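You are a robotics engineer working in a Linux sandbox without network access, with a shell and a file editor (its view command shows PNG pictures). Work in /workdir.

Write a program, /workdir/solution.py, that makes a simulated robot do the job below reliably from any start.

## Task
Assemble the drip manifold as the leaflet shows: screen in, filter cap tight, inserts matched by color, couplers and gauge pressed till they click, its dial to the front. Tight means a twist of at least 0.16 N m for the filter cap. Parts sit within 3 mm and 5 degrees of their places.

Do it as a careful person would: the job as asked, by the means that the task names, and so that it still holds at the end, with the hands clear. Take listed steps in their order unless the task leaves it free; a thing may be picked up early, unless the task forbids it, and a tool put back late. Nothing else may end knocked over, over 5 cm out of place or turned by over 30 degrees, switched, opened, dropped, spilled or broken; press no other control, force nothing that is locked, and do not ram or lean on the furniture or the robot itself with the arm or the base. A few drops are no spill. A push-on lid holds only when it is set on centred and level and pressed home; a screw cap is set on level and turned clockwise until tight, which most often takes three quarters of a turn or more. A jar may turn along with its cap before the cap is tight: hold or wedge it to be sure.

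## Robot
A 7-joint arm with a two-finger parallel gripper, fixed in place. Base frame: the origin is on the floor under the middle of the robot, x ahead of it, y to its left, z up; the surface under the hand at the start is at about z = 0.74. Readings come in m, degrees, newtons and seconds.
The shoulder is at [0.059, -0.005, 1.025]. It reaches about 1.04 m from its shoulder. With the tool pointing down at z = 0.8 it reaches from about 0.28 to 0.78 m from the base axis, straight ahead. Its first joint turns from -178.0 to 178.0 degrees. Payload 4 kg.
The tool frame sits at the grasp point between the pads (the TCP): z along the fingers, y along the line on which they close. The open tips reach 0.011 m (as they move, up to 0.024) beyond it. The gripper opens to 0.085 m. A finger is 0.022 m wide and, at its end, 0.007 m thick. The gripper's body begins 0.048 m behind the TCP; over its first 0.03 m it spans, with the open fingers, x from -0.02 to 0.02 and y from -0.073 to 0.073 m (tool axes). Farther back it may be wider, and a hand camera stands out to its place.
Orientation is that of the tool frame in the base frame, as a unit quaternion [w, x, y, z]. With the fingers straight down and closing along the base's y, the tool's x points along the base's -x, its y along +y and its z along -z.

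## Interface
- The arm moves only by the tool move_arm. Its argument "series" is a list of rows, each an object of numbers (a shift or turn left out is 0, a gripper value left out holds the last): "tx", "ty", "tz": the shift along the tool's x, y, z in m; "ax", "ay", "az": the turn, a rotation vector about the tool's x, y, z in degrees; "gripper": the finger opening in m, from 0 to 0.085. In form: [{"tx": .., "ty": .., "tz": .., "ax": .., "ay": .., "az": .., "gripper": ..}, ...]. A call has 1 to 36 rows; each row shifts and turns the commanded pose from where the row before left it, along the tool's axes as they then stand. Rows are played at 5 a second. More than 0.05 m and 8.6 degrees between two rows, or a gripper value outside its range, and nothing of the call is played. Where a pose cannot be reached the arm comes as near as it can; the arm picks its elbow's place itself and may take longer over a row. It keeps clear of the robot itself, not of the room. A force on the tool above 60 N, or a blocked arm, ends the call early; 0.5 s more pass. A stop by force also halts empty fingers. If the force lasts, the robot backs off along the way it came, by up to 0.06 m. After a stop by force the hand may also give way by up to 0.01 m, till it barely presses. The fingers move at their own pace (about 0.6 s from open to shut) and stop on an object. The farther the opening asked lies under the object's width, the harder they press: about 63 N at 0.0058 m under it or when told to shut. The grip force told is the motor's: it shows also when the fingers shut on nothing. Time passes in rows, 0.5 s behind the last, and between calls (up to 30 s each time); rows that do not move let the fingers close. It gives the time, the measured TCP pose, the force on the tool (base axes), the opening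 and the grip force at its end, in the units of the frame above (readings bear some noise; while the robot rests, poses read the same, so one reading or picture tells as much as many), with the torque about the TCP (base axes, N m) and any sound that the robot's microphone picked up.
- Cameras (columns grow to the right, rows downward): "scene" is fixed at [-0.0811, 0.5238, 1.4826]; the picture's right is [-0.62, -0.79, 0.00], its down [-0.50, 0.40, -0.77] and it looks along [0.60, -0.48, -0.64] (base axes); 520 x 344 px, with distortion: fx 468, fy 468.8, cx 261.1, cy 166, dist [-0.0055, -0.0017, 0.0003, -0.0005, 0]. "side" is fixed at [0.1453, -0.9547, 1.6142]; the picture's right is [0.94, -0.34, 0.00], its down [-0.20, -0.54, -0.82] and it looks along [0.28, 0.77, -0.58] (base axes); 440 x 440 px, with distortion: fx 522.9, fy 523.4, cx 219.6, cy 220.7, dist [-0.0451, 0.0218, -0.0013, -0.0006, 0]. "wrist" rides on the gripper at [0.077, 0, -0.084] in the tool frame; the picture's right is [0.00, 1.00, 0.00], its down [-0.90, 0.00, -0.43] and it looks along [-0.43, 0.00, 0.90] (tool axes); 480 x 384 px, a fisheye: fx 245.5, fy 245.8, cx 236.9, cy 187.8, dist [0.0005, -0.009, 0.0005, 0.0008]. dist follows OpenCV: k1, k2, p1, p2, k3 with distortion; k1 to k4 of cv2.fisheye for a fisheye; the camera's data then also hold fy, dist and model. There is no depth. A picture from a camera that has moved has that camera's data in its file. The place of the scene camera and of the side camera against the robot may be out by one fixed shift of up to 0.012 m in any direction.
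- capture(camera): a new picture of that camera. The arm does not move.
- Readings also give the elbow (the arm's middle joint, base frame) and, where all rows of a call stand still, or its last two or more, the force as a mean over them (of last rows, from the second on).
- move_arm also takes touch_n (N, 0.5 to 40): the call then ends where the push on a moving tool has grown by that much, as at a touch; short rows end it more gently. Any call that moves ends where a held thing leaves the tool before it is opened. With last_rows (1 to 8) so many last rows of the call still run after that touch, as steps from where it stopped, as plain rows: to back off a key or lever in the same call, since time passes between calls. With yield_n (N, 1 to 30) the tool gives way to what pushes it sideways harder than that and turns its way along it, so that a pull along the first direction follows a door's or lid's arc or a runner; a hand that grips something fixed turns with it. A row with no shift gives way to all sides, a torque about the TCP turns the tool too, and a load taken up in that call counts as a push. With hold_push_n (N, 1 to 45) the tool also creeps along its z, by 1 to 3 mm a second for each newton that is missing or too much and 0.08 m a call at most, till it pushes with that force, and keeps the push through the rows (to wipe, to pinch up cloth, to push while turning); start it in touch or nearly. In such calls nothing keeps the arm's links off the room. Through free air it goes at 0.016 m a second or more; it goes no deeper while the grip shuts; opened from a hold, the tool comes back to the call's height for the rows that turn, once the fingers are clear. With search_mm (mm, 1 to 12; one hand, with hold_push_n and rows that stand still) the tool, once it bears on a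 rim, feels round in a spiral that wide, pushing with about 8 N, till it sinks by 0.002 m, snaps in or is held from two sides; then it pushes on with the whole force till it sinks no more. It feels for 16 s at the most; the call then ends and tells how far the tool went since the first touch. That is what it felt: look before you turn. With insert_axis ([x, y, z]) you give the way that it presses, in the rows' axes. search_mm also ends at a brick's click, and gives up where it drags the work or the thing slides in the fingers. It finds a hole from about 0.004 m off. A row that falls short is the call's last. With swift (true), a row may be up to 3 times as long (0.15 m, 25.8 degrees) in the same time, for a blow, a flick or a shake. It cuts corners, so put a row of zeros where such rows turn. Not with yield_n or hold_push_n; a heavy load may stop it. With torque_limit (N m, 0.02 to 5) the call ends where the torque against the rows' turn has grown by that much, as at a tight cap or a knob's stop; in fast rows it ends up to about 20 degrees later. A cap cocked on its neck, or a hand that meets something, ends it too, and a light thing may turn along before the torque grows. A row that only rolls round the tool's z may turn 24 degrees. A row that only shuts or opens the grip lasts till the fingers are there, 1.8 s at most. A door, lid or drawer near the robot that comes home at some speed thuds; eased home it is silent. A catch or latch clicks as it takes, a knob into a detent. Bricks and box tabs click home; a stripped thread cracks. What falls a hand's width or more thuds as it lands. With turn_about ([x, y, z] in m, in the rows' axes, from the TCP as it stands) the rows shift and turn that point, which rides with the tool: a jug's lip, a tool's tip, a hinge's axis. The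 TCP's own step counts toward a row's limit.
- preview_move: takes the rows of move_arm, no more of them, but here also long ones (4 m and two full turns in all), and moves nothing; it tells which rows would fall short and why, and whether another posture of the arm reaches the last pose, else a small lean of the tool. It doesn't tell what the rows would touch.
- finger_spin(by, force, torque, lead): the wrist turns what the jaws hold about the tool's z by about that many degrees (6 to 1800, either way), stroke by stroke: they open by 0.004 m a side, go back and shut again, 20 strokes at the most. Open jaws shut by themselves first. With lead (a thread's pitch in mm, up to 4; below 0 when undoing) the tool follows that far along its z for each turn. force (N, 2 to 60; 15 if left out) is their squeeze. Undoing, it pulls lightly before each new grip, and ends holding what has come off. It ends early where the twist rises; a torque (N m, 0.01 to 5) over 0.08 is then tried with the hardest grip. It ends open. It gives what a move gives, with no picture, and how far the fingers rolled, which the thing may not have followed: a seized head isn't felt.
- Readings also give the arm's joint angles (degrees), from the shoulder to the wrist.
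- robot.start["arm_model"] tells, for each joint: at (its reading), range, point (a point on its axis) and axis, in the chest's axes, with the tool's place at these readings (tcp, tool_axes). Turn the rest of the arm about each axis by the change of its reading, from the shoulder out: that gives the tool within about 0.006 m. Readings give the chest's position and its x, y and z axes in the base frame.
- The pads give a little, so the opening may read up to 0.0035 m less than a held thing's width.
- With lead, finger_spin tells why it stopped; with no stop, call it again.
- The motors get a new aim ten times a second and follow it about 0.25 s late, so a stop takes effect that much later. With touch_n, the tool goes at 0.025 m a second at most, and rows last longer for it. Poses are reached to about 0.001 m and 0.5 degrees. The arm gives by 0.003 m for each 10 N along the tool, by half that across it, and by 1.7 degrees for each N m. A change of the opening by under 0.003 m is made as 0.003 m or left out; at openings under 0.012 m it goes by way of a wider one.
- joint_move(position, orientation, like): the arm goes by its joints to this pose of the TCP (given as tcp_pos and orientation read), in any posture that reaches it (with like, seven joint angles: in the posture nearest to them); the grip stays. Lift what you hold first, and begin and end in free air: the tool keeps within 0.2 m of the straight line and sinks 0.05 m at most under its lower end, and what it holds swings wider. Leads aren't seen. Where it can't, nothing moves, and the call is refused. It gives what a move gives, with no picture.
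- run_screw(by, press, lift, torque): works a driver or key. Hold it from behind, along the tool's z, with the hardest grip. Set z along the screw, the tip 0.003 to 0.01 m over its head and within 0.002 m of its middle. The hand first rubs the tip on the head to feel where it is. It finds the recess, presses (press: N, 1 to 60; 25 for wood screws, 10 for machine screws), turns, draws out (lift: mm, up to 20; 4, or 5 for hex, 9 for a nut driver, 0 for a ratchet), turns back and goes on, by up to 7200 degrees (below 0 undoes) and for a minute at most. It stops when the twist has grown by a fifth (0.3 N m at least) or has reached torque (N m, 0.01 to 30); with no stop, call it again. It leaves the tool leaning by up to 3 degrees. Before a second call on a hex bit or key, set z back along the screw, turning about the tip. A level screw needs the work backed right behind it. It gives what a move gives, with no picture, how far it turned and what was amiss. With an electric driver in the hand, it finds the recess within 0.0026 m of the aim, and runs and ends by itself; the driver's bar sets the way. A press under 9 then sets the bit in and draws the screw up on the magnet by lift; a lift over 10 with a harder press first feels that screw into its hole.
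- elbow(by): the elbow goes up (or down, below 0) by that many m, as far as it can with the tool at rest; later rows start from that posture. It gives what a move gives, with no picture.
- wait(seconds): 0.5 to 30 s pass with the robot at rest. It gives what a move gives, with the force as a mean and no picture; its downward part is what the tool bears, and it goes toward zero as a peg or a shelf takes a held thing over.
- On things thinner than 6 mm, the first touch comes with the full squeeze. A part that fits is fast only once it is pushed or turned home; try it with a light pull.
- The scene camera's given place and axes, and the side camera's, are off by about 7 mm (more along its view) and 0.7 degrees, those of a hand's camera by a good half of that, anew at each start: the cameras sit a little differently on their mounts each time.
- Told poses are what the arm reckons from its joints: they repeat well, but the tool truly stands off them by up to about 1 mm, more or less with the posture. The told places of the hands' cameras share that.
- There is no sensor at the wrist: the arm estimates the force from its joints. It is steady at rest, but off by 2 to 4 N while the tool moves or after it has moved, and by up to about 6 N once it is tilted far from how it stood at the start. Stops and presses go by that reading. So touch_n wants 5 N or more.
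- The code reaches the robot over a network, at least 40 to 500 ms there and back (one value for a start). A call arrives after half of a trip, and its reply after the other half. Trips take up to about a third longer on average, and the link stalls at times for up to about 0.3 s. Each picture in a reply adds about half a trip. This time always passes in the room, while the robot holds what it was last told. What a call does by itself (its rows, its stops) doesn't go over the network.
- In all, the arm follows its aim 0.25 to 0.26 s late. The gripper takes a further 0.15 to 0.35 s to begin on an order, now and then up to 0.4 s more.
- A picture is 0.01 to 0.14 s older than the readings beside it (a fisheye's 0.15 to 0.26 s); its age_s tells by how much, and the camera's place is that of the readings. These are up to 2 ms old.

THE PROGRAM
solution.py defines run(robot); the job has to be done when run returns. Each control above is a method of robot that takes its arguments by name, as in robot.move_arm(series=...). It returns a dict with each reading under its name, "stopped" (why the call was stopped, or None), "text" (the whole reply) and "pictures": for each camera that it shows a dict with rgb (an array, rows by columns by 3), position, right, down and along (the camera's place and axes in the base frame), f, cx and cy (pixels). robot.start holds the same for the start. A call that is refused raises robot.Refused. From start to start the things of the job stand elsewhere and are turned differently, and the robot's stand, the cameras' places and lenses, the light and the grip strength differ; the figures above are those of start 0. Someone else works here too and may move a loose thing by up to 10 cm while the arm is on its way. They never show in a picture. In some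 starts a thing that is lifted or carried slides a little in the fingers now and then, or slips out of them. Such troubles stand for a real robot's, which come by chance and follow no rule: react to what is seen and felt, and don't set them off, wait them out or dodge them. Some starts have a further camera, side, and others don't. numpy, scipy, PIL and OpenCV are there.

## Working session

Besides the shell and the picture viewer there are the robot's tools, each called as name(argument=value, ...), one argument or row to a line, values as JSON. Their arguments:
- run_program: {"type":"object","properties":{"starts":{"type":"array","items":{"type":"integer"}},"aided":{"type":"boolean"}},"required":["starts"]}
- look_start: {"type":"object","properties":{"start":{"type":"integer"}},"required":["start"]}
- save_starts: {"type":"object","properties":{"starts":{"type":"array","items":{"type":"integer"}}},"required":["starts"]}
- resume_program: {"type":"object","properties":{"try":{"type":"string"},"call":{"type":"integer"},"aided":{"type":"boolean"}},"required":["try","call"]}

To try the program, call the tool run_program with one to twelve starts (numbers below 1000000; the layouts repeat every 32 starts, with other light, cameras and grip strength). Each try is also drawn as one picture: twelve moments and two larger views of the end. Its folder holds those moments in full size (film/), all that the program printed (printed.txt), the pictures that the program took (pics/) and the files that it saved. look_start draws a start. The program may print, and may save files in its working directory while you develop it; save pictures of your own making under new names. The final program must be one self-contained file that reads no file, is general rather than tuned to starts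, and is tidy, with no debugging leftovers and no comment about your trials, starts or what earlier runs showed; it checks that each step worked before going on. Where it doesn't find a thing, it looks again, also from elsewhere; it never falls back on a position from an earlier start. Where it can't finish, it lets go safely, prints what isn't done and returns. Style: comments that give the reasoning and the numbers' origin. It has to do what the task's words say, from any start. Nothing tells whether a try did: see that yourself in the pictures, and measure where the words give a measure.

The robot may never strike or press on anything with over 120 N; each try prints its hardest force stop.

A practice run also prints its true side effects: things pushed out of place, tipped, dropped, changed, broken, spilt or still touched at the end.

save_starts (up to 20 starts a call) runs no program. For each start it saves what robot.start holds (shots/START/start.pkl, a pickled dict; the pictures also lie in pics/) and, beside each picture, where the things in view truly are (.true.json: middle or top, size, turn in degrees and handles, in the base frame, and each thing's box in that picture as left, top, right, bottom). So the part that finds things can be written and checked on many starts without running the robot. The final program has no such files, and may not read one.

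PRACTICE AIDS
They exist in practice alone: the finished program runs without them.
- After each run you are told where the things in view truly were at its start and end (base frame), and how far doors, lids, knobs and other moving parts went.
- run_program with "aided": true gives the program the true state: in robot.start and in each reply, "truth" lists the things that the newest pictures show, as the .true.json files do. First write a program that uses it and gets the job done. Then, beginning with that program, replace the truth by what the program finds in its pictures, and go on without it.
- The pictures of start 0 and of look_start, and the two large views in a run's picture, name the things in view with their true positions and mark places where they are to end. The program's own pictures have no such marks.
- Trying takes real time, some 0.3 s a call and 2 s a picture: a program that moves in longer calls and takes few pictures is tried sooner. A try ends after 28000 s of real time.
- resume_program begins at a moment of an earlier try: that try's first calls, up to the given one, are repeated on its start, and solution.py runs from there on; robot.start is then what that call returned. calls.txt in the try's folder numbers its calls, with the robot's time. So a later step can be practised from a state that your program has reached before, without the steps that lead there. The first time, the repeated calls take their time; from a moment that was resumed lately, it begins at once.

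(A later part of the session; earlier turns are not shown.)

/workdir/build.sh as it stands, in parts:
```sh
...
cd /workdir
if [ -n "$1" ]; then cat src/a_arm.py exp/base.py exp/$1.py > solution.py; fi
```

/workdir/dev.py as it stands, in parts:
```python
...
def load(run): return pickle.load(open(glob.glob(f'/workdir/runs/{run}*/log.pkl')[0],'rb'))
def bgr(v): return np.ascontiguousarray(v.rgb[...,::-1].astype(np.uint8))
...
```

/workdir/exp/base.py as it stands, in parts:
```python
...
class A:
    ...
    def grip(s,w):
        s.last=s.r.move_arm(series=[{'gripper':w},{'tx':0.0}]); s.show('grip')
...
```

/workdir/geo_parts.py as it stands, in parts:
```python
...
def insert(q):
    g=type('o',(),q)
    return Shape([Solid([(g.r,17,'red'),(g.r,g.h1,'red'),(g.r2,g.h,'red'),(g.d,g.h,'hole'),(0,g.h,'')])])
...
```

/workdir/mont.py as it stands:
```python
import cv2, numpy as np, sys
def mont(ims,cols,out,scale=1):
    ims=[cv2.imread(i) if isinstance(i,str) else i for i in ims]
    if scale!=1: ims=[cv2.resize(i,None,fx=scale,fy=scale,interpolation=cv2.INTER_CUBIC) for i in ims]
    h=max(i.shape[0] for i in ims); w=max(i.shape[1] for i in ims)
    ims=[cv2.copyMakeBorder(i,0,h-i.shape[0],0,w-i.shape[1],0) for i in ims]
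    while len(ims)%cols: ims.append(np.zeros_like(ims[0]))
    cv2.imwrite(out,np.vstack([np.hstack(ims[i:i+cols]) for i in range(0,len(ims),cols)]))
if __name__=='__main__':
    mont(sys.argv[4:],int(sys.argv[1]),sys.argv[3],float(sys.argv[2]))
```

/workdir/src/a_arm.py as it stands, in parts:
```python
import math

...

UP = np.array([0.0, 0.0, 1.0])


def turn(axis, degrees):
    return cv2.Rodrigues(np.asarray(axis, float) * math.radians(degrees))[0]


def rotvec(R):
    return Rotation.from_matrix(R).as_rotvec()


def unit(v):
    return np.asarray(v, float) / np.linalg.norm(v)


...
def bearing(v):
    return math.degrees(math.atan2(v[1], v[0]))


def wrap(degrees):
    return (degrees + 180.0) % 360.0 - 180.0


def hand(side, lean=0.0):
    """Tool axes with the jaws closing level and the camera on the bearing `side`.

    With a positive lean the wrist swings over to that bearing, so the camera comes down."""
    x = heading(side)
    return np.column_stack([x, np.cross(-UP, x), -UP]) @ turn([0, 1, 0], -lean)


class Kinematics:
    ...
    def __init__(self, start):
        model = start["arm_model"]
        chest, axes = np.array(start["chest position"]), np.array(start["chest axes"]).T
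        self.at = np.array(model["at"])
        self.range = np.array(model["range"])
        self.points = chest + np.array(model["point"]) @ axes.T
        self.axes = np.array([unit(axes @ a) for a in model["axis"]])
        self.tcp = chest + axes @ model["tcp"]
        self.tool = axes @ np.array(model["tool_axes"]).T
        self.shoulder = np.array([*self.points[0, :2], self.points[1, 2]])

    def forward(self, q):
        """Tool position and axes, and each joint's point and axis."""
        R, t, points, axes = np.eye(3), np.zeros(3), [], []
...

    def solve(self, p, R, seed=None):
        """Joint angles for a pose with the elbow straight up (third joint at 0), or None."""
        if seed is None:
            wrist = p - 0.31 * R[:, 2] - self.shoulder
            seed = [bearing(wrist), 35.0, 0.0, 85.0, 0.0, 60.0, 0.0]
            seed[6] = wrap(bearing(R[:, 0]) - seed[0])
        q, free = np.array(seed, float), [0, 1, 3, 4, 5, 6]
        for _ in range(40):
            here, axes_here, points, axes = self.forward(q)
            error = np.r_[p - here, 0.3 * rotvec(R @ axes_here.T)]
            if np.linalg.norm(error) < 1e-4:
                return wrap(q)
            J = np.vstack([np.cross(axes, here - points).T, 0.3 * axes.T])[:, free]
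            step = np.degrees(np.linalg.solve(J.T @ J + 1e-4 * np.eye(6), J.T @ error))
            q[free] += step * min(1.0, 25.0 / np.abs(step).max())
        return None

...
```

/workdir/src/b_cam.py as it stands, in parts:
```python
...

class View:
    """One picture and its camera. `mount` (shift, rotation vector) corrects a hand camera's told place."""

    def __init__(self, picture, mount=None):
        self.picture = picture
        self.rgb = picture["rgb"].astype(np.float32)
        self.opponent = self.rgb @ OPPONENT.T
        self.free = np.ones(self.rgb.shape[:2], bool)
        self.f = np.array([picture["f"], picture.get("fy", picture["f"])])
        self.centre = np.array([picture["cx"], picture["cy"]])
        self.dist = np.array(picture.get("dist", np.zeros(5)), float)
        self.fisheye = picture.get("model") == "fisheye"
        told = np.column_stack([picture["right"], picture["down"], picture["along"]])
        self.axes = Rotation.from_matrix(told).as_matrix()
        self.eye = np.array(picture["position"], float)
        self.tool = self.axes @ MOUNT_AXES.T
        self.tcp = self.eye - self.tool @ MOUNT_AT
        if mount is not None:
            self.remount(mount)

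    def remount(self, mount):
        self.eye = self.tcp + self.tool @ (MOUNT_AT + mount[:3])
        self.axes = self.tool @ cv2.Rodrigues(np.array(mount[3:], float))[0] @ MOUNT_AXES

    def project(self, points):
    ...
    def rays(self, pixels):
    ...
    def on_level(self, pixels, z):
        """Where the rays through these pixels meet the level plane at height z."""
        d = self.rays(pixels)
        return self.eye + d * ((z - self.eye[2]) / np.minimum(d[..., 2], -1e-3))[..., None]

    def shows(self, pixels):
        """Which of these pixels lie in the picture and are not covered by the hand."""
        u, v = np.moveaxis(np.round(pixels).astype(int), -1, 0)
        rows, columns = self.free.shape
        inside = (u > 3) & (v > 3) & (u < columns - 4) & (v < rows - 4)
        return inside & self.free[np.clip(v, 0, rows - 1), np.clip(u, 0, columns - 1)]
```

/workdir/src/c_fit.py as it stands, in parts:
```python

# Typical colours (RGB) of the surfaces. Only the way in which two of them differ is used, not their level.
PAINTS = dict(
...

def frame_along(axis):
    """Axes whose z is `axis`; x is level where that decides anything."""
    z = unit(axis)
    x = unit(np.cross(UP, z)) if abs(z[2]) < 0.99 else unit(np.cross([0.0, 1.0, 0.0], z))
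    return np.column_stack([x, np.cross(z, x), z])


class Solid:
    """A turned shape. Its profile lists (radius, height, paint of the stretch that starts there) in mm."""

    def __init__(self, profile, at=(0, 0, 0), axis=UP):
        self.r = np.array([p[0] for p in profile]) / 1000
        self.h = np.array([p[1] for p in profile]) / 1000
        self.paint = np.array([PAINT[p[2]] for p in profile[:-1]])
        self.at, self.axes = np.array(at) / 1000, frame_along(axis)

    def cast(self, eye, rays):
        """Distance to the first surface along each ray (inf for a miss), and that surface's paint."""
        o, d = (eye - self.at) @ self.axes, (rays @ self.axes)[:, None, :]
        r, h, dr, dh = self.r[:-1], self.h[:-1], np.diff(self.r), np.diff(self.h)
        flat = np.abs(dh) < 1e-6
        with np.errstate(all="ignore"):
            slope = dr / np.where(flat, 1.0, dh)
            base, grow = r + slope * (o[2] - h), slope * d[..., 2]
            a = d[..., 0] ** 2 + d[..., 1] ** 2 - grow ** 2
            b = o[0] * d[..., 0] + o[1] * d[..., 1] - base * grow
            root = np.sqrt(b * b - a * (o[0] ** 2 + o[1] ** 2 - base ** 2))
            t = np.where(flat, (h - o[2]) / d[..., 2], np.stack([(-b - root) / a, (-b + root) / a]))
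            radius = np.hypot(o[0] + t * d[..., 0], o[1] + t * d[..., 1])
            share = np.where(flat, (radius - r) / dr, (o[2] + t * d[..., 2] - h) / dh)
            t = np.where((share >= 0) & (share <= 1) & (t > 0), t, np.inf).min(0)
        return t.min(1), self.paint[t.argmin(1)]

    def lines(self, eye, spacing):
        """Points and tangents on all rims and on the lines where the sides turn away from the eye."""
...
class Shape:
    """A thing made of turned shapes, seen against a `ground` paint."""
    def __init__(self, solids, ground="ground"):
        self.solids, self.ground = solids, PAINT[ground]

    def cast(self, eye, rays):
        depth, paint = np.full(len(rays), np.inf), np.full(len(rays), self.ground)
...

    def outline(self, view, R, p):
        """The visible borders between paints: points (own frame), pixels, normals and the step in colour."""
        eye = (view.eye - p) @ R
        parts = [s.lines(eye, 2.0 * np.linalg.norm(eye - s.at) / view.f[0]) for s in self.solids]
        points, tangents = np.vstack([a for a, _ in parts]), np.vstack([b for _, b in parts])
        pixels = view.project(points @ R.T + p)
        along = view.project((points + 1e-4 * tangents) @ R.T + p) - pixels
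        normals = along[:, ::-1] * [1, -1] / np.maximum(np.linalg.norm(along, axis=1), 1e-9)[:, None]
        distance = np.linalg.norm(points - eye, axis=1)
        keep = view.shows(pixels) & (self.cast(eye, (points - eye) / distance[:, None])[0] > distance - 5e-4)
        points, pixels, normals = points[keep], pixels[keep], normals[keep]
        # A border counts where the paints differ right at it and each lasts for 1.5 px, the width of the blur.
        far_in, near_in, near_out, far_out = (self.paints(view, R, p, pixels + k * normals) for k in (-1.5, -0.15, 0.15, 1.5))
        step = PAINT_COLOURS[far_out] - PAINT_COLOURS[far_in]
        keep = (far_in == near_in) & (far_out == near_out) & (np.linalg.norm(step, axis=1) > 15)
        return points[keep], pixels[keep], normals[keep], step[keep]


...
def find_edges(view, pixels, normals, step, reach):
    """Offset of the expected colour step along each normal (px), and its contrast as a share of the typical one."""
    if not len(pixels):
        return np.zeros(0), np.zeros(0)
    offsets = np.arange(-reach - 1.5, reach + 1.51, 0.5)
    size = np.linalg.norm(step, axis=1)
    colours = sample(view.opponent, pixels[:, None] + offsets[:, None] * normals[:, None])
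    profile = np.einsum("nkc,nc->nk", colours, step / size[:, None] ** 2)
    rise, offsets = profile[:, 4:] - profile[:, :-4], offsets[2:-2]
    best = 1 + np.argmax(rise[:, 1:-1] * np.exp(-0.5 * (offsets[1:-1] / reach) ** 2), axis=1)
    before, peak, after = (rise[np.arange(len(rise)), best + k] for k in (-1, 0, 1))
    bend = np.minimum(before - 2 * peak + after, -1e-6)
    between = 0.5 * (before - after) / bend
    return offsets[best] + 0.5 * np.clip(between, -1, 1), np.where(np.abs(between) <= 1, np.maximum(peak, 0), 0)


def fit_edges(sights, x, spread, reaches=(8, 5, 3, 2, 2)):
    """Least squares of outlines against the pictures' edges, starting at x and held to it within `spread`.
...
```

View /workdir/view/a.png

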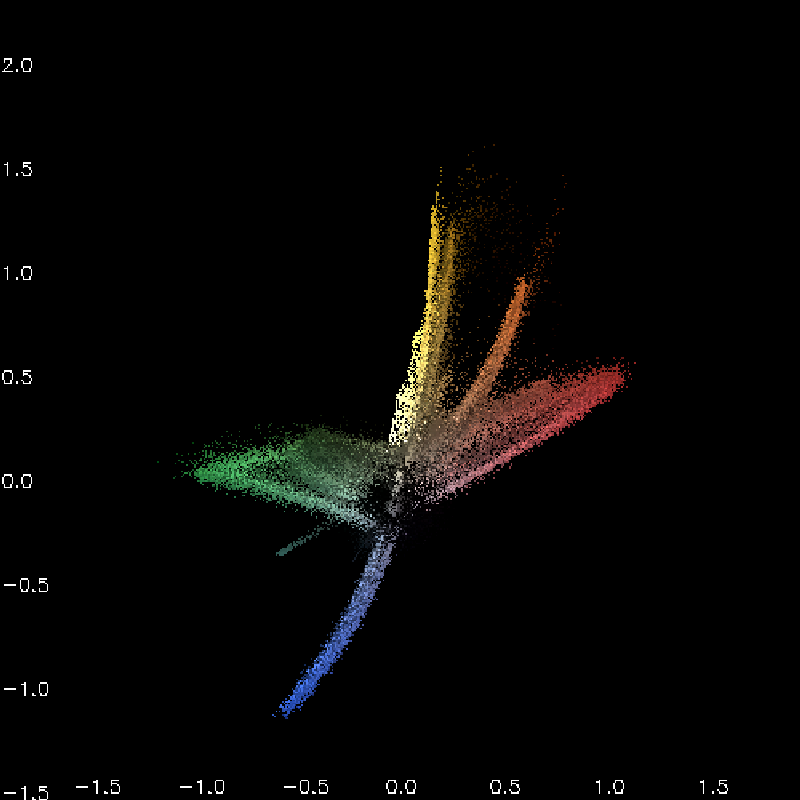

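```bash
cd /workdir; python3 - <<'E'
s=open('src/a_arm.py').read()
i=s.index('    def solve(self')
s=s[:i]+'''    def solve(self, p, R, swivel):
        """Joint angles for a pose with the third joint (the elbow's swivel) at a given angle, or None."""
        wrist = p - WRIST_TO_TCP * R[:, 2] - self.shoulder
        if np.linalg.norm(wrist) > self.reach:
            return None
        q = np.array([bearing(wrist) + 0.6 * swivel, 35, swivel, 85, 0, 60, wrap(bearing(R[:, 0]) - bearing(wrist))])
        free = [0, 1, 3, 4, 5, 6]
        for _ in range(30):
            here, tool, points, axes = self.forward(q)
            error = np.r_[p - here, 0.3 * rotvec(R @ tool.T)]
            if np.linalg.norm(error) < 2e-4:
                return wrap(q)
            J = np.vstack([np.cross(axes, here - points).T, 0.3 * axes.T])[:, free]
            step = np.degrees(np.linalg.solve(J.T @ J + 1e-4 * np.eye(6), J.T @ error))
            q[free] += step * min(1.0, 25.0 / np.abs(step).max())
        return None

    def posture(self, p, R, swivels=(0.0, 40.0, -40.0)):
        """Joint angles with room to spare, elbow up if possible, or None.

        Swivelling the elbow helps the last joint when the camera faces the robot. A wrist that is
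        nearly straight (sixth joint under 15 degrees) can't follow straight lines."""
        for swivel in swivels:
            q = self.solve(p, R, swivel)
            if q is None:
                return None
            room = np.minimum(q - self.range[:, 0], self.range[:, 1] - q)
            if room.min() > 5 and room[6] > 10 and q[5] > 15 and abs(q[4]) < 110:
                return q
        return None
'''
s=s.replace('''        self.shoulder = np.array([*self.points[0, :2], self.points[1, 2]])
''','''        self.shoulder = np.array([*self.points[0, :2], self.points[1, 2]])
        # Upper arm plus forearm, less 3 %: the elbow stays bent by about 30 degrees.
        self.reach = 0.97 * sum(np.linalg.norm(self.points[j + 2] - self.points[j]) for j in (1, 3))
''')
s=s.replace('''UP = np.array([0.0, 0.0, 1.0])
''','''X, Y, UP = np.eye(3)
WRIST_TO_TCP = 0.31  # from the sixth joint's axis, by the arm's model
''').replace('turn([0, 1, 0], -lean)','turn(Y, -lean)')
open('src/a_arm.py','w').write(s)

s=open('src/b_cam.py').read()
s=s.replace('''        if mount is not None:
            self.remount(mount)
''','''        if mount is not None:
            self.remount(mount)
        self.looks = self.classify()
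''')
s=s.replace('''        self.picture = picture
''','')
s=s.replace('''

class View:''','''
# What a pixel can look like, and the hues (degrees, in log colour against the table) of the coloured looks.
PLAIN, DARK, LIGHT, RED, ORANGE, YELLOW, GREEN, BLUE = range(8)
HUES = {RED: (-30, 42), ORANGE: (42, 69), YELLOW: (69, 105), GREEN: (150, 205), BLUE: (220, 285)}


class View:''')
s+='''
    def classify(self):
        """Each pixel's look, judged against the table so that exposure and colour cast drop out."""
        smooth = cv2.GaussianBlur(self.rgb, (0, 0), 0.7)
        rows, columns = smooth.shape[:2]
        grid = np.stack(np.meshgrid(np.arange(0, columns, 4), np.arange(0, rows, 4)), -1)
        colours = smooth[::4, ::4][self.rays(grid)[..., 2] < -0.45]
        # The table fills most of a downward view, and is brighter than the hand and the parts.
        brightness = colours.sum(1)
        low, high = np.percentile(brightness, [50, 85])
        table = np.median(colours[(brightness >= low) & (brightness <= high)], 0)
        r, g, b = np.moveaxis(np.log((smooth + 8) / (table + 8)), -1, 0)
        self.shade, self.warmth = (r + g + b) / 3, (r + g) / 2 - b
        self.table_level = float(table.mean())
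        looks = np.full((rows, columns), PLAIN)
        looks[self.shade < -0.55] = DARK
        looks[(self.shade > -0.1) & (self.warmth < -0.06)] = LIGHT
        hue, strong = np.degrees(np.arctan2(self.warmth, r - g)), np.hypot(self.warmth, r - g) > 0.5
        for look, (first, last) in HUES.items():
            looks[strong & ((hue - first) % 360 < last - first)] = look
        return looks

    def cover(self, hulls, margin=2):
        """Marks the pixels behind these convex sets of points as hidden."""
        hidden = np.zeros(self.free.shape, np.uint8)
        for points in hulls:
            cv2.fillConvexPoly(hidden, cv2.convexHull(np.round(self.project(points)).astype(np.int32)), 1)
        self.free = self.free & (cv2.dilate(hidden, np.ones((2 * margin + 1,) * 2, np.uint8)) == 0)

    def at(self, image, pixels):
        u, v = np.moveaxis(np.round(pixels).astype(int), -1, 0)
        return image[np.clip(v, 0, image.shape[0] - 1), np.clip(u, 0, image.shape[1] - 1)]

    def blobs(self, look):
        """Centre and area (px) of each patch with this look."""
        _, _, stats, centres = cv2.connectedComponentsWithStats(((self.looks == look) & self.free).astype(np.uint8))
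        return [(centre, area) for centre, area in zip(centres[1:], stats[1:, cv2.CC_STAT_AREA]) if area >= 6]
'''
s=s.replace('''        u, v = np.moveaxis(np.round(pixels).astype(int), -1, 0)
        rows, columns = self.free.shape
        inside = (u > 3) & (v > 3) & (u < columns - 4) & (v < rows - 4)
        return inside & self.free[np.clip(v, 0, rows - 1), np.clip(u, 0, columns - 1)]
''','''        return self.at(self.free, pixels)
''')
s=s.replace('''        self.free = np.ones(self.rgb.shape[:2], bool)
''','''        self.free = np.zeros(self.rgb.shape[:2], bool)
        self.free[3:-3, 3:-3] = True
''')
s=s.replace('''        told = np.column_stack''','''        if self.fisheye:  # its image circle ends 62 degrees off the axis
            rows, columns = np.indices(self.free.shape)
            self.free &= np.hypot(columns - self.centre[0], rows - self.centre[1]) < 1.06 * self.f[0]
        told = np.column_stack''')
open('src/b_cam.py','w').write(s)

s=open('src/c_fit.py').read()
i=s.index('# Typical'); j=s.index('def frame_along')
s=s[:i]+'''# Each surface's typical colour (RGB, with the table at "ground") and the looks that it may have.
UNCOLOURED = (PLAIN, DARK, LIGHT)
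PAINTS = dict(
    ground=((140, 130, 112), UNCOLOURED), wood=((120, 95, 65), UNCOLOURED), plate=((92, 90, 88), UNCOLOURED),
    grey=((115, 112, 115), UNCOLOURED), mesh=((125, 120, 120), UNCOLOURED), screw=((88, 68, 40), UNCOLOURED),
    white=((205, 195, 190), (LIGHT, PLAIN)), black=((45, 43, 43), (DARK,)), hole=((35, 33, 33), (DARK,)),
    yellow=((205, 160, 25), (YELLOW,)), yellow_foot=((170, 130, 30), (YELLOW,)), orange=((150, 68, 25), (ORANGE,)),
    brass=((135, 90, 18), (YELLOW,)), brass_hole=((60, 35, 5), (YELLOW, DARK)),
    red=((160, 42, 38), (RED,)), green=((35, 125, 50), (GREEN,)), blue=((45, 75, 165), (BLUE,)))
PAINT = {name: i for i, name in enumerate(PAINTS)}
PAINT_LOOKS = np.array([[look in looks for look in range(8)] for _, looks in PAINTS.values()])
# Brightness counts less, as shading changes it too; then red against green, and yellow against blue.
OPPONENT = np.array([[0.25, 0.25, 0.25], [0.71, -0.71, 0.0], [0.41, 0.41, -0.82]], np.float32)
PAINT_COLOURS = np.array([rgb for rgb, _ in PAINTS.values()], np.float32) @ OPPONENT.T


'''+s[j:]
s=s.replace("np.cross([0.0, 1.0, 0.0], z)","np.cross(Y, z)")
s=s.replace('''    def cast(self, eye, rays):
        """Distance to the first''','''    def block(self, R, p):
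        """The cylinder that encloses it, for a thing with the pose R, p."""
        middle = self.at + self.axes[:, 2] * (self.h.max() + self.h.min()) / 2
        return Block(R @ self.axes, p + R @ middle, [self.r.max(), np.ptp(self.h) / 2])

    def cast(self, eye, rays):
        """Distance to the first''')
s=s.replace('''class Solid:''','''class Block:
    """An obstacle: a box (three half sizes) or a cylinder about its own z (radius and half length)."""

    def __init__(self, R, centre, half):
        self.R, self.centre, self.half = R, np.asarray(centre, float), np.asarray(half, float)

    def distance(self, points):
        q = np.abs((points - self.centre) @ self.R)
        if len(self.half) == 2:
            q = np.stack([np.hypot(q[..., 0], q[..., 1]), q[..., 2]], -1)
        return np.linalg.norm(np.maximum(q - self.half, 0), axis=-1) + np.minimum((q - self.half).max(-1), 0)


class Solid:''')
s=s.replace('''        self.solids, self.ground = solids, PAINT[ground]
''','''        self.solids, self.ground = solids, PAINT[ground]
        self.skin = np.vstack([s.lines(s.at + s.axes[:, 0], 0.005)[0] for s in solids])
''')
s=s.replace('''    def outline(self''','''    def render(self, view, R, p):
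        """The pixels that it covers (of a grid of about 28 by 28), their paints and the area of one grid cell."""
        corners = view.project(self.skin @ R.T + p)
        low, high = corners.min(0), corners.max(0)
        step = max(0.7, math.sqrt(np.prod(high - low)) / 28)
        pixels = np.stack(np.meshgrid(*(np.arange(a + step / 2, b, step) for a, b in zip(low, high))), -1).reshape(-1, 2)
        paints = self.paints(view, R, p, pixels)
        return pixels[paints != self.ground], paints[paints != self.ground], step * step

    def match(self, view, R, p):
        """How well the picture's colours bear it out (0 to 1); 0 if less than two thirds of it is in view."""
        pixels, paints, _ = self.render(view, R, p)
        shown = view.shows(pixels)
        if shown.sum() <= 0.66 * len(shown):
            return 0.0
        pixels, paints = pixels[shown], paints[shown]
        right = PAINT_LOOKS[paints, view.at(view.looks, pixels)]
        # Every paint has to be right, a small one nearly as much as a large one.
        kinds, counts = np.unique(paints, return_counts=True)
        shares = [0.1 + 0.9 * right[paints == kind].mean() for kind in kinds]
        return float(np.exp(np.average(np.log(shares), weights=np.sqrt(counts))))

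    def outline(self''')
s=s.replace('''    profile = np.einsum("nkc,nc->nk", colours, step / size[:, None] ** 2)
''','''    profile = np.einsum("nkc,nc->nk", colours, step / size[:, None] ** 2)
    # In the hand's shadow all steps are smaller: scale by the brighter side, against the typical table.
    profile *= np.clip(PAINT_COLOURS[0, 0] / np.maximum(colours[..., 0].max(1), 1.0), 0.7, 2.5)[:, None]
''')
open('src/c_fit.py','w').write(s)
E
cat > src/d_things.py <<'E'


def cylinder(radius, low, high, paint):
    return [(0, low, paint), (radius, low, paint), (radius, high, paint), (0, high, paint)]


class Rest:
    """A way to lie: the tilt, the height of the part's middle (mm), what shows of it, and whether its turn matters."""

    def __init__(self, tilt, height, shape, turns=False):
        self.R, self.height, self.shape, self.turns = turn(X, tilt), height / 1000, shape, turns


class Kind:
    """A sort of part. Its frame has the origin at the foot and z toward the top. Sizes come in mm.

    width: across the grip. hold: where on the axis the pads bear. key: the paint that it is spotted by.
    mouth, seat, home: the foot's height over the table where it meets its port, rests in it, and ends."""

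    def __init__(self, name, solids, key, length, width, hold, mouth, seat, home):
        self.name, self.shape, self.key = name, Shape(solids), key
        self.length, self.width, self.hold = length / 1000, width / 1000, hold / 1000
        self.mouth, self.seat, self.home = mouth / 1000, seat / 1000, home / 1000
        self.rests = [Rest(0, length / 2, self.shape), Rest(-90, width / 2, self.shape, turns=True)]


# The profiles were measured in close-ups from several sides, the depths by touch.
SCREEN = Kind("filter screen", [Solid([
    (0, 0, "yellow_foot"), (11, 0, "yellow_foot"), (12.5, 2, "yellow_foot"), (12.5, 7.8, "yellow_foot"),
    (12.1, 7.8, "mesh"), (12.1, 61.2, "yellow"), (12.9, 61.2, "yellow"), (12.9, 67.4, "yellow"), (11, 70, "yellow"),
    (0, 70, "")])], key="yellow", length=70, width=26, hold=61, mouth=78, seat=32, home=32)
CAP = Kind("filter cap", [Solid([
    (0, 0, "black"), (24, 0, "black"), (24, 31, "black"), (22.8, 37, "black"), (20, 41.3, "black"), (14, 44, "black"),
    (0, 44, "")])], key="black", length=44, width=48, hold=21, mouth=102, seat=72.8, home=64)
COUPLER = Kind("hose coupler", [Solid([
    (0, 8, "hole"), (12.5, 8, "hole"), (12.5, 0, "orange"), (16.9, 0, "orange"), (16.9, 22.2, "black"),
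    (15.2, 22.2, "black"), (15.2, 37.4, "black"), (11.5, 42, "black"), (4.3, 43, "black"), (4.9, 47, "black"),
    (3.6, 56, "black"), (0, 56, "")])], key="orange", length=56, width=33.5, hold=20, mouth=92, seat=59.5, home=58)
# The gauge's dial faces its own -y, so that it sits on the manifold with the manifold's axes.
GAUGE_HEAD = Solid([(0, -10, "black"), (20.8, -10, "black"), (20.8, 10, "black"), (18.1, 10.1, "white"), (0, 10.1, "")],
                   at=(0, 0, 50.2), axis=-Y)
GAUGE_NUT = Solid([(6, 16, "brass"), (9.4, 16, "brass"), (9.4, 23, "brass"), (5, 23, "black"), (5, 30, "")])
GAUGE = Kind("pressure gauge", [GAUGE_HEAD, GAUGE_NUT, Solid(cylinder(6.3, 0, 16, "brass"))],
             key="black", length=71, width=42, hold=47, mouth=68, seat=53, home=52)
INSERTS = {colour: Kind(colour + " insert", [Solid([
    (0, 0, colour), (5.5, 0, colour), (6.9, 2, colour), (6.9, 29.8, colour), (5.5, 32, colour), (1.75, 32, "hole"),
    (0, 32, "")])], key=colour, length=32, width=14, hold=25, mouth=78, seat=60, home=60)
    for colour in ("red", "green", "blue")}

for sort in (SCREEN, CAP):
    sort.rests.append(Rest(180, 500 * sort.length, sort.shape))
# The holder is 22 mm high; the gauge stands 6 mm over the table in it and the inserts 5 mm.
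GAUGE.rests = [Rest(0, 6 + 35.5, Shape([GAUGE_HEAD, GAUGE_NUT], "wood"), turns=True),
               Rest(-90, 10, GAUGE.shape, turns=True), Rest(90, 10, GAUGE.shape, turns=True)]
for colour, sort in INSERTS.items():
    head = Solid([(6.9, 17, colour), (6.9, 29.8, colour), (5.5, 32, colour), (1.75, 32, "hole"), (0, 32, "")])
    sort.rests.insert(0, Rest(0, 5 + 16, Shape([head], "wood")))

# The manifold's frame: origin on the table under the plate's middle, x from the filter to the outlets, -y to the front.
FILTER_X, GAUGE_X, OUTLETS_X, COLLAR_HEIGHT = -125, -45, (30, 95, 160), 0.055


def manifold_solids(colours):
    solids = [
        Solid([(24, 10, "grey"), (24, 64, "grey"), (20, 64, "grey"), (20, 78, "grey"), (14.5, 78, "hole"),
               (14.5, 32, "hole"), (0, 32, "")], (FILTER_X, 0, 0)),
        Solid([(11.8, 38, "brass"), (11.8, 68, "brass"), (7, 68, "brass_hole"), (7, 48, "brass_hole"), (0, 48, "")],
              (GAUGE_X, 0, 0)),
        Solid([(12.5, -175, "grey"), (12.5, -140, "")], (0, 0, 32.5), X),
        Solid([(12.5, -110, "grey"), (12.5, 195, "")], (0, 0, 32.5), X),
        Solid(cylinder(17, -199.7, -174, "brass"), (0, 0, 32.5), X)]
    for x, c in zip(OUTLETS_X, colours):
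        solids.append(Solid([(0, 49, c), (17.9, 49, c), (17.9, 58, c), (12, 58, "grey"), (12, 75.8, "grey"),
                             (10.5, 77.3, "grey"), (7.2, 77.3, "hole"), (7.2, 60, "hole"), (0, 60, "")], (x, 0, 0)))
    return solids + [Solid([(3.5, 10.6, "screw"), (0, 10.6, "")], (x, y, 0)) for x in (-189.6, 189.6) for y in (-35, 35)]


def prism(outline, half_x, spacing=0.007):
    """Points throughout a four-cornered (y, z) outline in mm that is drawn out along x."""
    a, b, c, d = np.array(outline) / 1000
    x = np.array(half_x if np.ndim(half_x) else (-half_x, half_x)) / 1000
    counts = [2 + int(size / spacing) for size in (np.linalg.norm(b - a), np.linalg.norm(d - a), x[1] - x[0])]
    s, t, u = np.meshgrid(*(np.linspace(0, 1, n) for n in counts))
    surface = (s % 1 == 0) | (t % 1 == 0) | (u % 1 == 0)
    s, t, u = (w[surface][:, None] for w in (s, t, u))
    return np.hstack([x[0] + u * (x[1] - x[0]), (1 - t) * (a + s * (b - a)) + t * (d + s * (c - d))])


def fingertip(opening):
    """How far the tips reach past the TCP: the fingers swing on 57.5 mm links (11 mm open, 24 mm shut)."""
    return math.sqrt(0.0575 ** 2 - (opening / 2 - 0.0057) ** 2) - 0.033


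def fingers(opening):
    """Convex point sets (tool frame) for each finger's pad, knuckle and two links, and for the palm."""
    y, z = 500 * opening, 1000 * fingertip(opening)
    one = [prism([(y, z), (y + 7, z), (y + 13, z - 38), (y, z - 38)], 11, 0.005),
           prism([(y + 2, z - 37), (y + 31, z - 43), (y + 31, z - 57), (y + 2, z - 52)], 13.5),
           prism([(y + 1, z - 41), (y + 14, z - 41), (20, -81), (6, -75)], 19.5),
           prism([(y + 19, z - 45), (y + 32, z - 47), (69, -92), (55, -90)], 19.5)]
    return one + [points * [1, -1, 1] for points in one] + [prism([(-40, -64), (40, -64), (40, -90), (-40, -90)], 30, 0.01)]


# Behind the fingers, as the fixed cameras show it: the gripper's base and wrist, the hand camera,
# the housing above that camera, and a small box opposite.
HAND_BODY = np.vstack([
    prism([(-38, -88), (38, -88), (42, -330), (-42, -330)], 42, 0.016),
    prism([(-15, -74), (15, -74), (15, -112), (-15, -112)], (62, 104), 0.01),
    prism([(-48, -130), (48, -130), (48, -175), (-48, -175)], (40, 88), 0.014),
    prism([(-22, -84), (22, -84), (22, -132), (-22, -132)], (-63, -40), 0.01)])


class Part:
    """A loose part as it rests: the place of its middle and its turn about the vertical."""

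    def __init__(self, kind, rest, middle, yaw=0.0):
        self.kind, self.rest, self.middle, self.yaw, self.score = kind, rest, np.array(middle, float), yaw, 0.0
        self.R = turn(UP, yaw) @ rest.R
        self.p = self.middle - self.R[:, 2] * kind.length / 2

    def moved(self, dx, dy, dz=0.0, yaw=0.0):
        return Part(self.kind, self.rest, self.middle + [dx, dy, dz], self.yaw + yaw)

    def sight(self, view):
        return self.rest.shape, view, self.R, self.p

    def blocks(self):
        return [solid.block(self.R, self.p) for solid in self.kind.shape.solids]


class Manifold:
    """The manifold's pose, the order of its collars' colours and the parts that are on it."""

    def __init__(self, p, yaw, colours):
        self.p, self.yaw, self.colours = np.array(p, float), yaw, colours
        self.R = turn(UP, yaw)
        self.shape = Shape(manifold_solids(colours), "plate")

    def point(self, x, y, z):
        return self.p + self.R @ [x, y, z]

    def add(self, kind, x):
        for solid in kind.shape.solids:
            placed = copy.copy(solid)
            placed.at = solid.at + [x / 1000, 0, kind.home]
            self.shape.solids.append(placed)

    def blocks(self):
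        plate = Block(self.R, self.point(0, 0, 0.005), [0.21, 0.05, 0.006])
        return [plate] + [solid.block(self.R, self.p) for solid in self.shape.solids if solid.r.max() > 0.005]
E
sed -i 's/^import math$/import copy\nimport itertools\nimport math/' src/a_arm.py
cat > src/e_see.py <<'E'


def rough_manifold(view, table):
    """The manifold to about 2 cm from one picture: three collars in an evenly spaced row, brass at one end."""
    def places(look, height):
        found = [(view.on_level(centre, table + height), area) for centre, area in view.blobs(look)]
        # From 40 mm2, as half of a collar is hidden by its outlet, to a little over a whole collar.
        return [p for p, area in found if 4e-5 < area * (np.linalg.norm(p - view.eye) / view.f[0]) ** 2 < 1.6e-3]

    collars = {colour: places(PAINTS[colour][1][0], COLLAR_HEIGHT) for colour in INSERTS}
    brass, pitch = places(YELLOW, COLLAR_HEIGHT), (OUTLETS_X[1] - OUTLETS_X[0]) / 1000
    best, least = None, 0.03
    for colours in itertools.permutations(collars):
        for first, middle, last in itertools.product(*(collars[c] for c in colours)):
            along = unit(last - first + 1e-9)
            port = middle + along * (GAUGE_X - OUTLETS_X[1]) / 1000
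            miss = np.linalg.norm(middle - along * pitch - first) + np.linalg.norm(middle + along * pitch - last)
            miss += min((np.linalg.norm(p - port) for p in brass), default=1.0) / 2
            if miss < least:
                origin = (first + middle + last) / 3 - along * OUTLETS_X[1] / 1000 - COLLAR_HEIGHT * UP
                best, least = (origin, bearing(along), colours), miss
    return best and Manifold(*best)


def calibrate(manifold, views, mount, reaches):
    """Fits the manifold's pose and the hand camera's mount together. Returns both and the edges' agreement."""
    def sights(x):
        for view in views:
            view.remount(x[4:])
        return [(manifold.shape, view, turn(UP, x[3]), x[:3]) for view in views]

    # The mount is told to within about 4 mm and 0.4 degrees.
    spread = [0.01, 0.01, 0.005, 2.0] + [0.004] * 3 + [0.007] * 3
    x, agree = fit_edges(sights, np.r_[manifold.p, manifold.yaw, mount], spread, reaches)
    sights(x)
    return Manifold(x[:3], x[3], manifold.colours), x[4:], agree


def refine(part, views, reaches=(6, 4, 2, 2)):
    """The part's place fitted to these pictures; its score joins the match of colours and of edges."""
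    spread = [0.004, 0.004, 1e-5, 10.0 if part.rest.turns else 1e-3]
    x, agree = fit_edges(lambda x: [part.moved(*x).sight(view) for view in views], np.zeros(4), spread, reaches)
    part = part.moved(*x)
    part.score = agree * np.mean([part.rest.shape.match(view, part.R, part.p) for view in views])
    return part


def spot(kind, view, table, plausible):
    """Guesses for parts of this kind: each patch of its key colour, tried in every way that it can lie."""
    key, found = PAINT[kind.key], []
    for centre, area in view.blobs(PAINTS[kind.key][1][0]):
        ground = view.on_level(centre, table + kind.width / 2)
        # The patch covers between a tenth of the part's cross-section and a little more than its side.
        size = area * (np.linalg.norm(ground - view.eye) / view.f[0]) ** 2
        if not (plausible(ground) and 0.1 * kind.width ** 2 < size < 1.6 * kind.width * kind.length):
            continue
        for rest in kind.rests:
            guesses = []
            for yaw in range(0, 360, 20) if rest.turns else [0]:
                level = table + rest.height
                part = Part(kind, rest, view.on_level(centre, level), yaw)
                pixels, paints, cell = rest.shape.render(view, part.R, part.p)
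                pixels = pixels[paints == key]
                if 0.4 * area < len(pixels) * cell < 2.5 * area:
                    part = part.moved(*(part.middle - view.on_level(pixels.mean(0), level)))
                    guesses.append((rest.shape.match(view, part.R, part.p), part))
            match, part = max(guesses, key=lambda guess: guess[0], default=(0, None))
            if match > 0.55:
                found.append(refine(part, [view], (4, 2, 2)))
    return [part for part in found if part.score > 0.3]


def detect(kinds, views, table, plausible, taken):
    """The best supported parts, at most one for each entry of `kinds`, outside the `taken` blocks."""
    guesses = [part for kind in set(kinds) for view in views for part in spot(kind, view, table, plausible)]
    tried, candidates = [], []
    for guess in sorted(guesses, key=lambda part: -part.score):
        if any(guess.rest is other.rest and np.linalg.norm(guess.p - other.p) < 0.006 for other in tried):
            continue
        tried.append(guess)
        # Two pictures have to agree, which a print on the leaflet or a wrong way of lying can't bring about.
        showing = [view for view in views if view.shows(view.project(guess.middle))]
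        showing.sort(key=lambda view: -guess.rest.shape.match(view, guess.R, guess.p))
        if len(showing) >= min(2, len(views)):
            candidates.append(refine(guess, showing[:2], (3, 2, 2)))
    wanted, taken, found = list(kinds), list(taken), []
    # The usual way to stand wins a near tie, as a cap looks much the same either way up.
    for part in sorted(candidates, key=lambda part: -part.score - 0.08 * (part.rest is part.kind.rests[0])):
        if part.kind in wanted and part.score > 0.35 and all(b.distance(part.middle) > 0.003 for b in taken):
            wanted.remove(part.kind)
            taken += part.blocks()
            found.append(part)
    return found


def find_leaflet(views, manifold):
    """The leaflet as blocks: an A3 sheet that leans back by 27 degrees, sought behind the manifold."""
    width, height, lean = 0.42, 0.297, turn(X, -27)
    rim = np.array([(s * width / 2, 0, t * height, s, 0, 0) for s in (-1, 1) for t in np.linspace(0.05, 0.95, 10)]
                   + [(s * width / 2, 0, t * height, 0, 0, 2 * t - 1) for t in (0, 1) for s in np.linspace(-0.9, 0.9, 12)])
    inside, outside = ((rim[:, :3] + k * rim[:, 3:]) @ lean.T for k in (-0.008, 0.012))
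    papers = [cv2.GaussianBlur(np.clip(0.5 * view.shade - 3 * view.warmth, 0, 0.5), (0, 0), 1.5) for view in views]

    def contrast(poses):
        total = np.zeros(len(poses))
        R = np.array([manifold.R @ turn(UP, yaw) for yaw in poses[:, 2]])
        foot = manifold.p + poses[:, :2] @ manifold.R[:, :2].T
        for view, paper in zip(views, papers):
            a, b = (view.project(np.einsum("nij,kj->nki", R, points) + foot[:, None]) for points in (inside, outside))
            total += ((view.at(paper, a) - view.at(paper, b)) * (view.shows(a) & view.shows(b))).sum(1)
        best = np.argmax(total)
        return poses[best], R[best], foot[best]

    def grid(centre, halves, steps):
        return np.array(list(itertools.product(*(np.arange(c - h, c + h + s / 2, s) for c, h, s in zip(centre, halves, steps)))))

    rough = contrast(grid((0.05, 0.22, 0), (0.25, 0.15, 30), (0.0125, 0.0125, 3)))[0]
    _, R, foot = contrast(grid(rough, (0.015, 0.015, 3), (0.003, 0.003, 1)))
    # 10 mm are added all round for the error of this search; the prop behind the sheet is 0.19 m deep.
    sheet = Block(R @ lean, foot + R @ lean @ [0, 0, height / 2], [width / 2 + 0.01, 0.012, height / 2 + 0.01])
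    return [sheet, Block(R, foot + R @ [0, 0.13, 0.06], [width / 2 + 0.01, 0.07, 0.06])]


def find_hose(views, manifold):
    """The coil of hose as a block (0.33 m across, 0.085 m high): the ring that most pictures show as green."""
    steps = np.arange(-0.8, 0.8, 0.01)
    cells = np.stack([*np.meshgrid(steps, steps), np.full((len(steps),) * 2, 0.05)], -1) + manifold.p
    green = np.zeros(cells.shape[:2], np.float32)
    for view in views:
        pixels = view.project(cells)
        green += view.shows(pixels) & (view.at(view.looks, pixels) == GREEN)
    ring = np.abs(np.hypot(*np.mgrid[-17:18, -17:18]) - 14) < 2.5
    votes = cv2.filter2D(green, -1, (ring / ring.sum()).astype(np.float32), borderType=cv2.BORDER_CONSTANT)
    best = np.unravel_index(np.argmax(votes), votes.shape)
    return [Block(np.eye(3), cells[best] - 0.007 * UP, [0.175, 0.045])] if votes[best] > 0.3 else []
E
cat > t_rough.py <<'E'
from dev import *
for s in range(20):
    st=pickle.load(open(f'shots/{s}/start.pkl','rb'))
    out=[]
    for c in ('wrist','scene','side'):
        v=View(st['pictures'][c])
        if c=='wrist': v.cover([f@v.tool.T+v.tcp for f in fingers(0.085)],6)
        m=rough_manifold(v,0.74)
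        out.append('-' if m is None else '%s %.0f %s'%(m.p[:2].round(3),m.yaw,''.join(c[0] for c in m.colours)))
    print(s,out)
mount=np.r_[np.array([-3.16,-1.0,5.45])/1000,np.radians([0.07,-0.16,-0.56])]
ims=[]
for l in [l for l in load('005') if l['tag']=='fing'][:4]:
    v=View(l['pic'],mount); v.cover([f@v.tool.T+v.tcp for f in fingers(l['last']['opening'])],0)
    im=np.clip(bgr(v)*1.5,0,255).astype(np.uint8); e=cv2.morphologyEx(v.free.astype(np.uint8),cv2.MORPH_GRADIENT,np.ones((2,2)))>0; im[e]=(0,255,0); ims.append(im[170:])
mont(ims,2,'view/a.png',1.6)
E
python3 t_rough.py
```

```text
0 ['[0.533 0.084] -91 rgb', '[0.531 0.116] -90 rgb', '[0.55  0.075] -91 rgb']
1 ['[0.583 0.136] -94 rgb', '[0.611 0.143] -90 rgb', '[0.6   0.135] -91 rgb']
2 ['-', '[0.639 0.253] -90 rgb', '[0.635 0.245] -91 rgb']
3 ['[0.577 0.247] -88 rgb', '[0.587 0.245] -91 rgb', '[0.584 0.235] -91 rgb']
4 ['-', '[0.617 0.118] -91 rgb', '[0.626 0.136] -89 rgb']
5 ['[0.581 0.145] -92 rgb', '[0.555 0.113] -92 rgb', '[0.566 0.163] -90 rgb']
6 ['[ 0.404 -0.415] -135 rgb', '[ 0.407 -0.424] -136 rgb', '[ 0.431 -0.41 ] -135 rgb']
7 ['[0.585 0.186] -91 rgb', '[0.581 0.193] -91 rgb', '[0.589 0.185] -91 rgb']
8 ['[0.58  0.186] -90 rgb', '[0.585 0.206] -89 rgb', '[0.574 0.17 ] -91 rgb']
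9 ['[0.529 0.086] -93 rgb', '[ 0.515 -0.053] 89 bgr', '[ 0.514 -0.076] 90 bgr']
10 ['[0.572 0.145] -89 rgb', '[0.581 0.136] -90 rgb', '[0.582 0.123] -92 rgb']
11 ['[0.58  0.187] -90 rgb', '[0.58  0.207] -90 rgb', '-']
12 ['[0.535 0.125] -91 rgb', '[0.541 0.114] -91 rgb', '[0.533 0.133] -92 rgb']
13 ['[0.537 0.138] -89 rgb', '[0.539 0.131] -91 rgb', '[0.53  0.138] -90 rgb']
14 ['[0.584 0.185] -91 rgb', '[0.582 0.208] -90 rgb', '[0.607 0.182] -91 rgb']
15 ['-', '[0.627 0.128] -91 rgb', '[0.637 0.12 ] -91 rgb']
16 ['[0.526 0.134] -91 rgb', '[0.535 0.157] -90 rgb', '[0.544 0.146] -91 rgb']
17 ['[0.534 0.233] -92 rgb', '[0.521 0.257] -89 rgb', '[0.537 0.251] -91 rgb']
18 ['[0.542 0.125] -91 rgb', '[0.539 0.174] -92 rgb', '[0.531 0.127] -90 rgb']
19 ['-', '[0.628 0.068] -92 rgb', '[0.639 0.102] -90 rgb']
```

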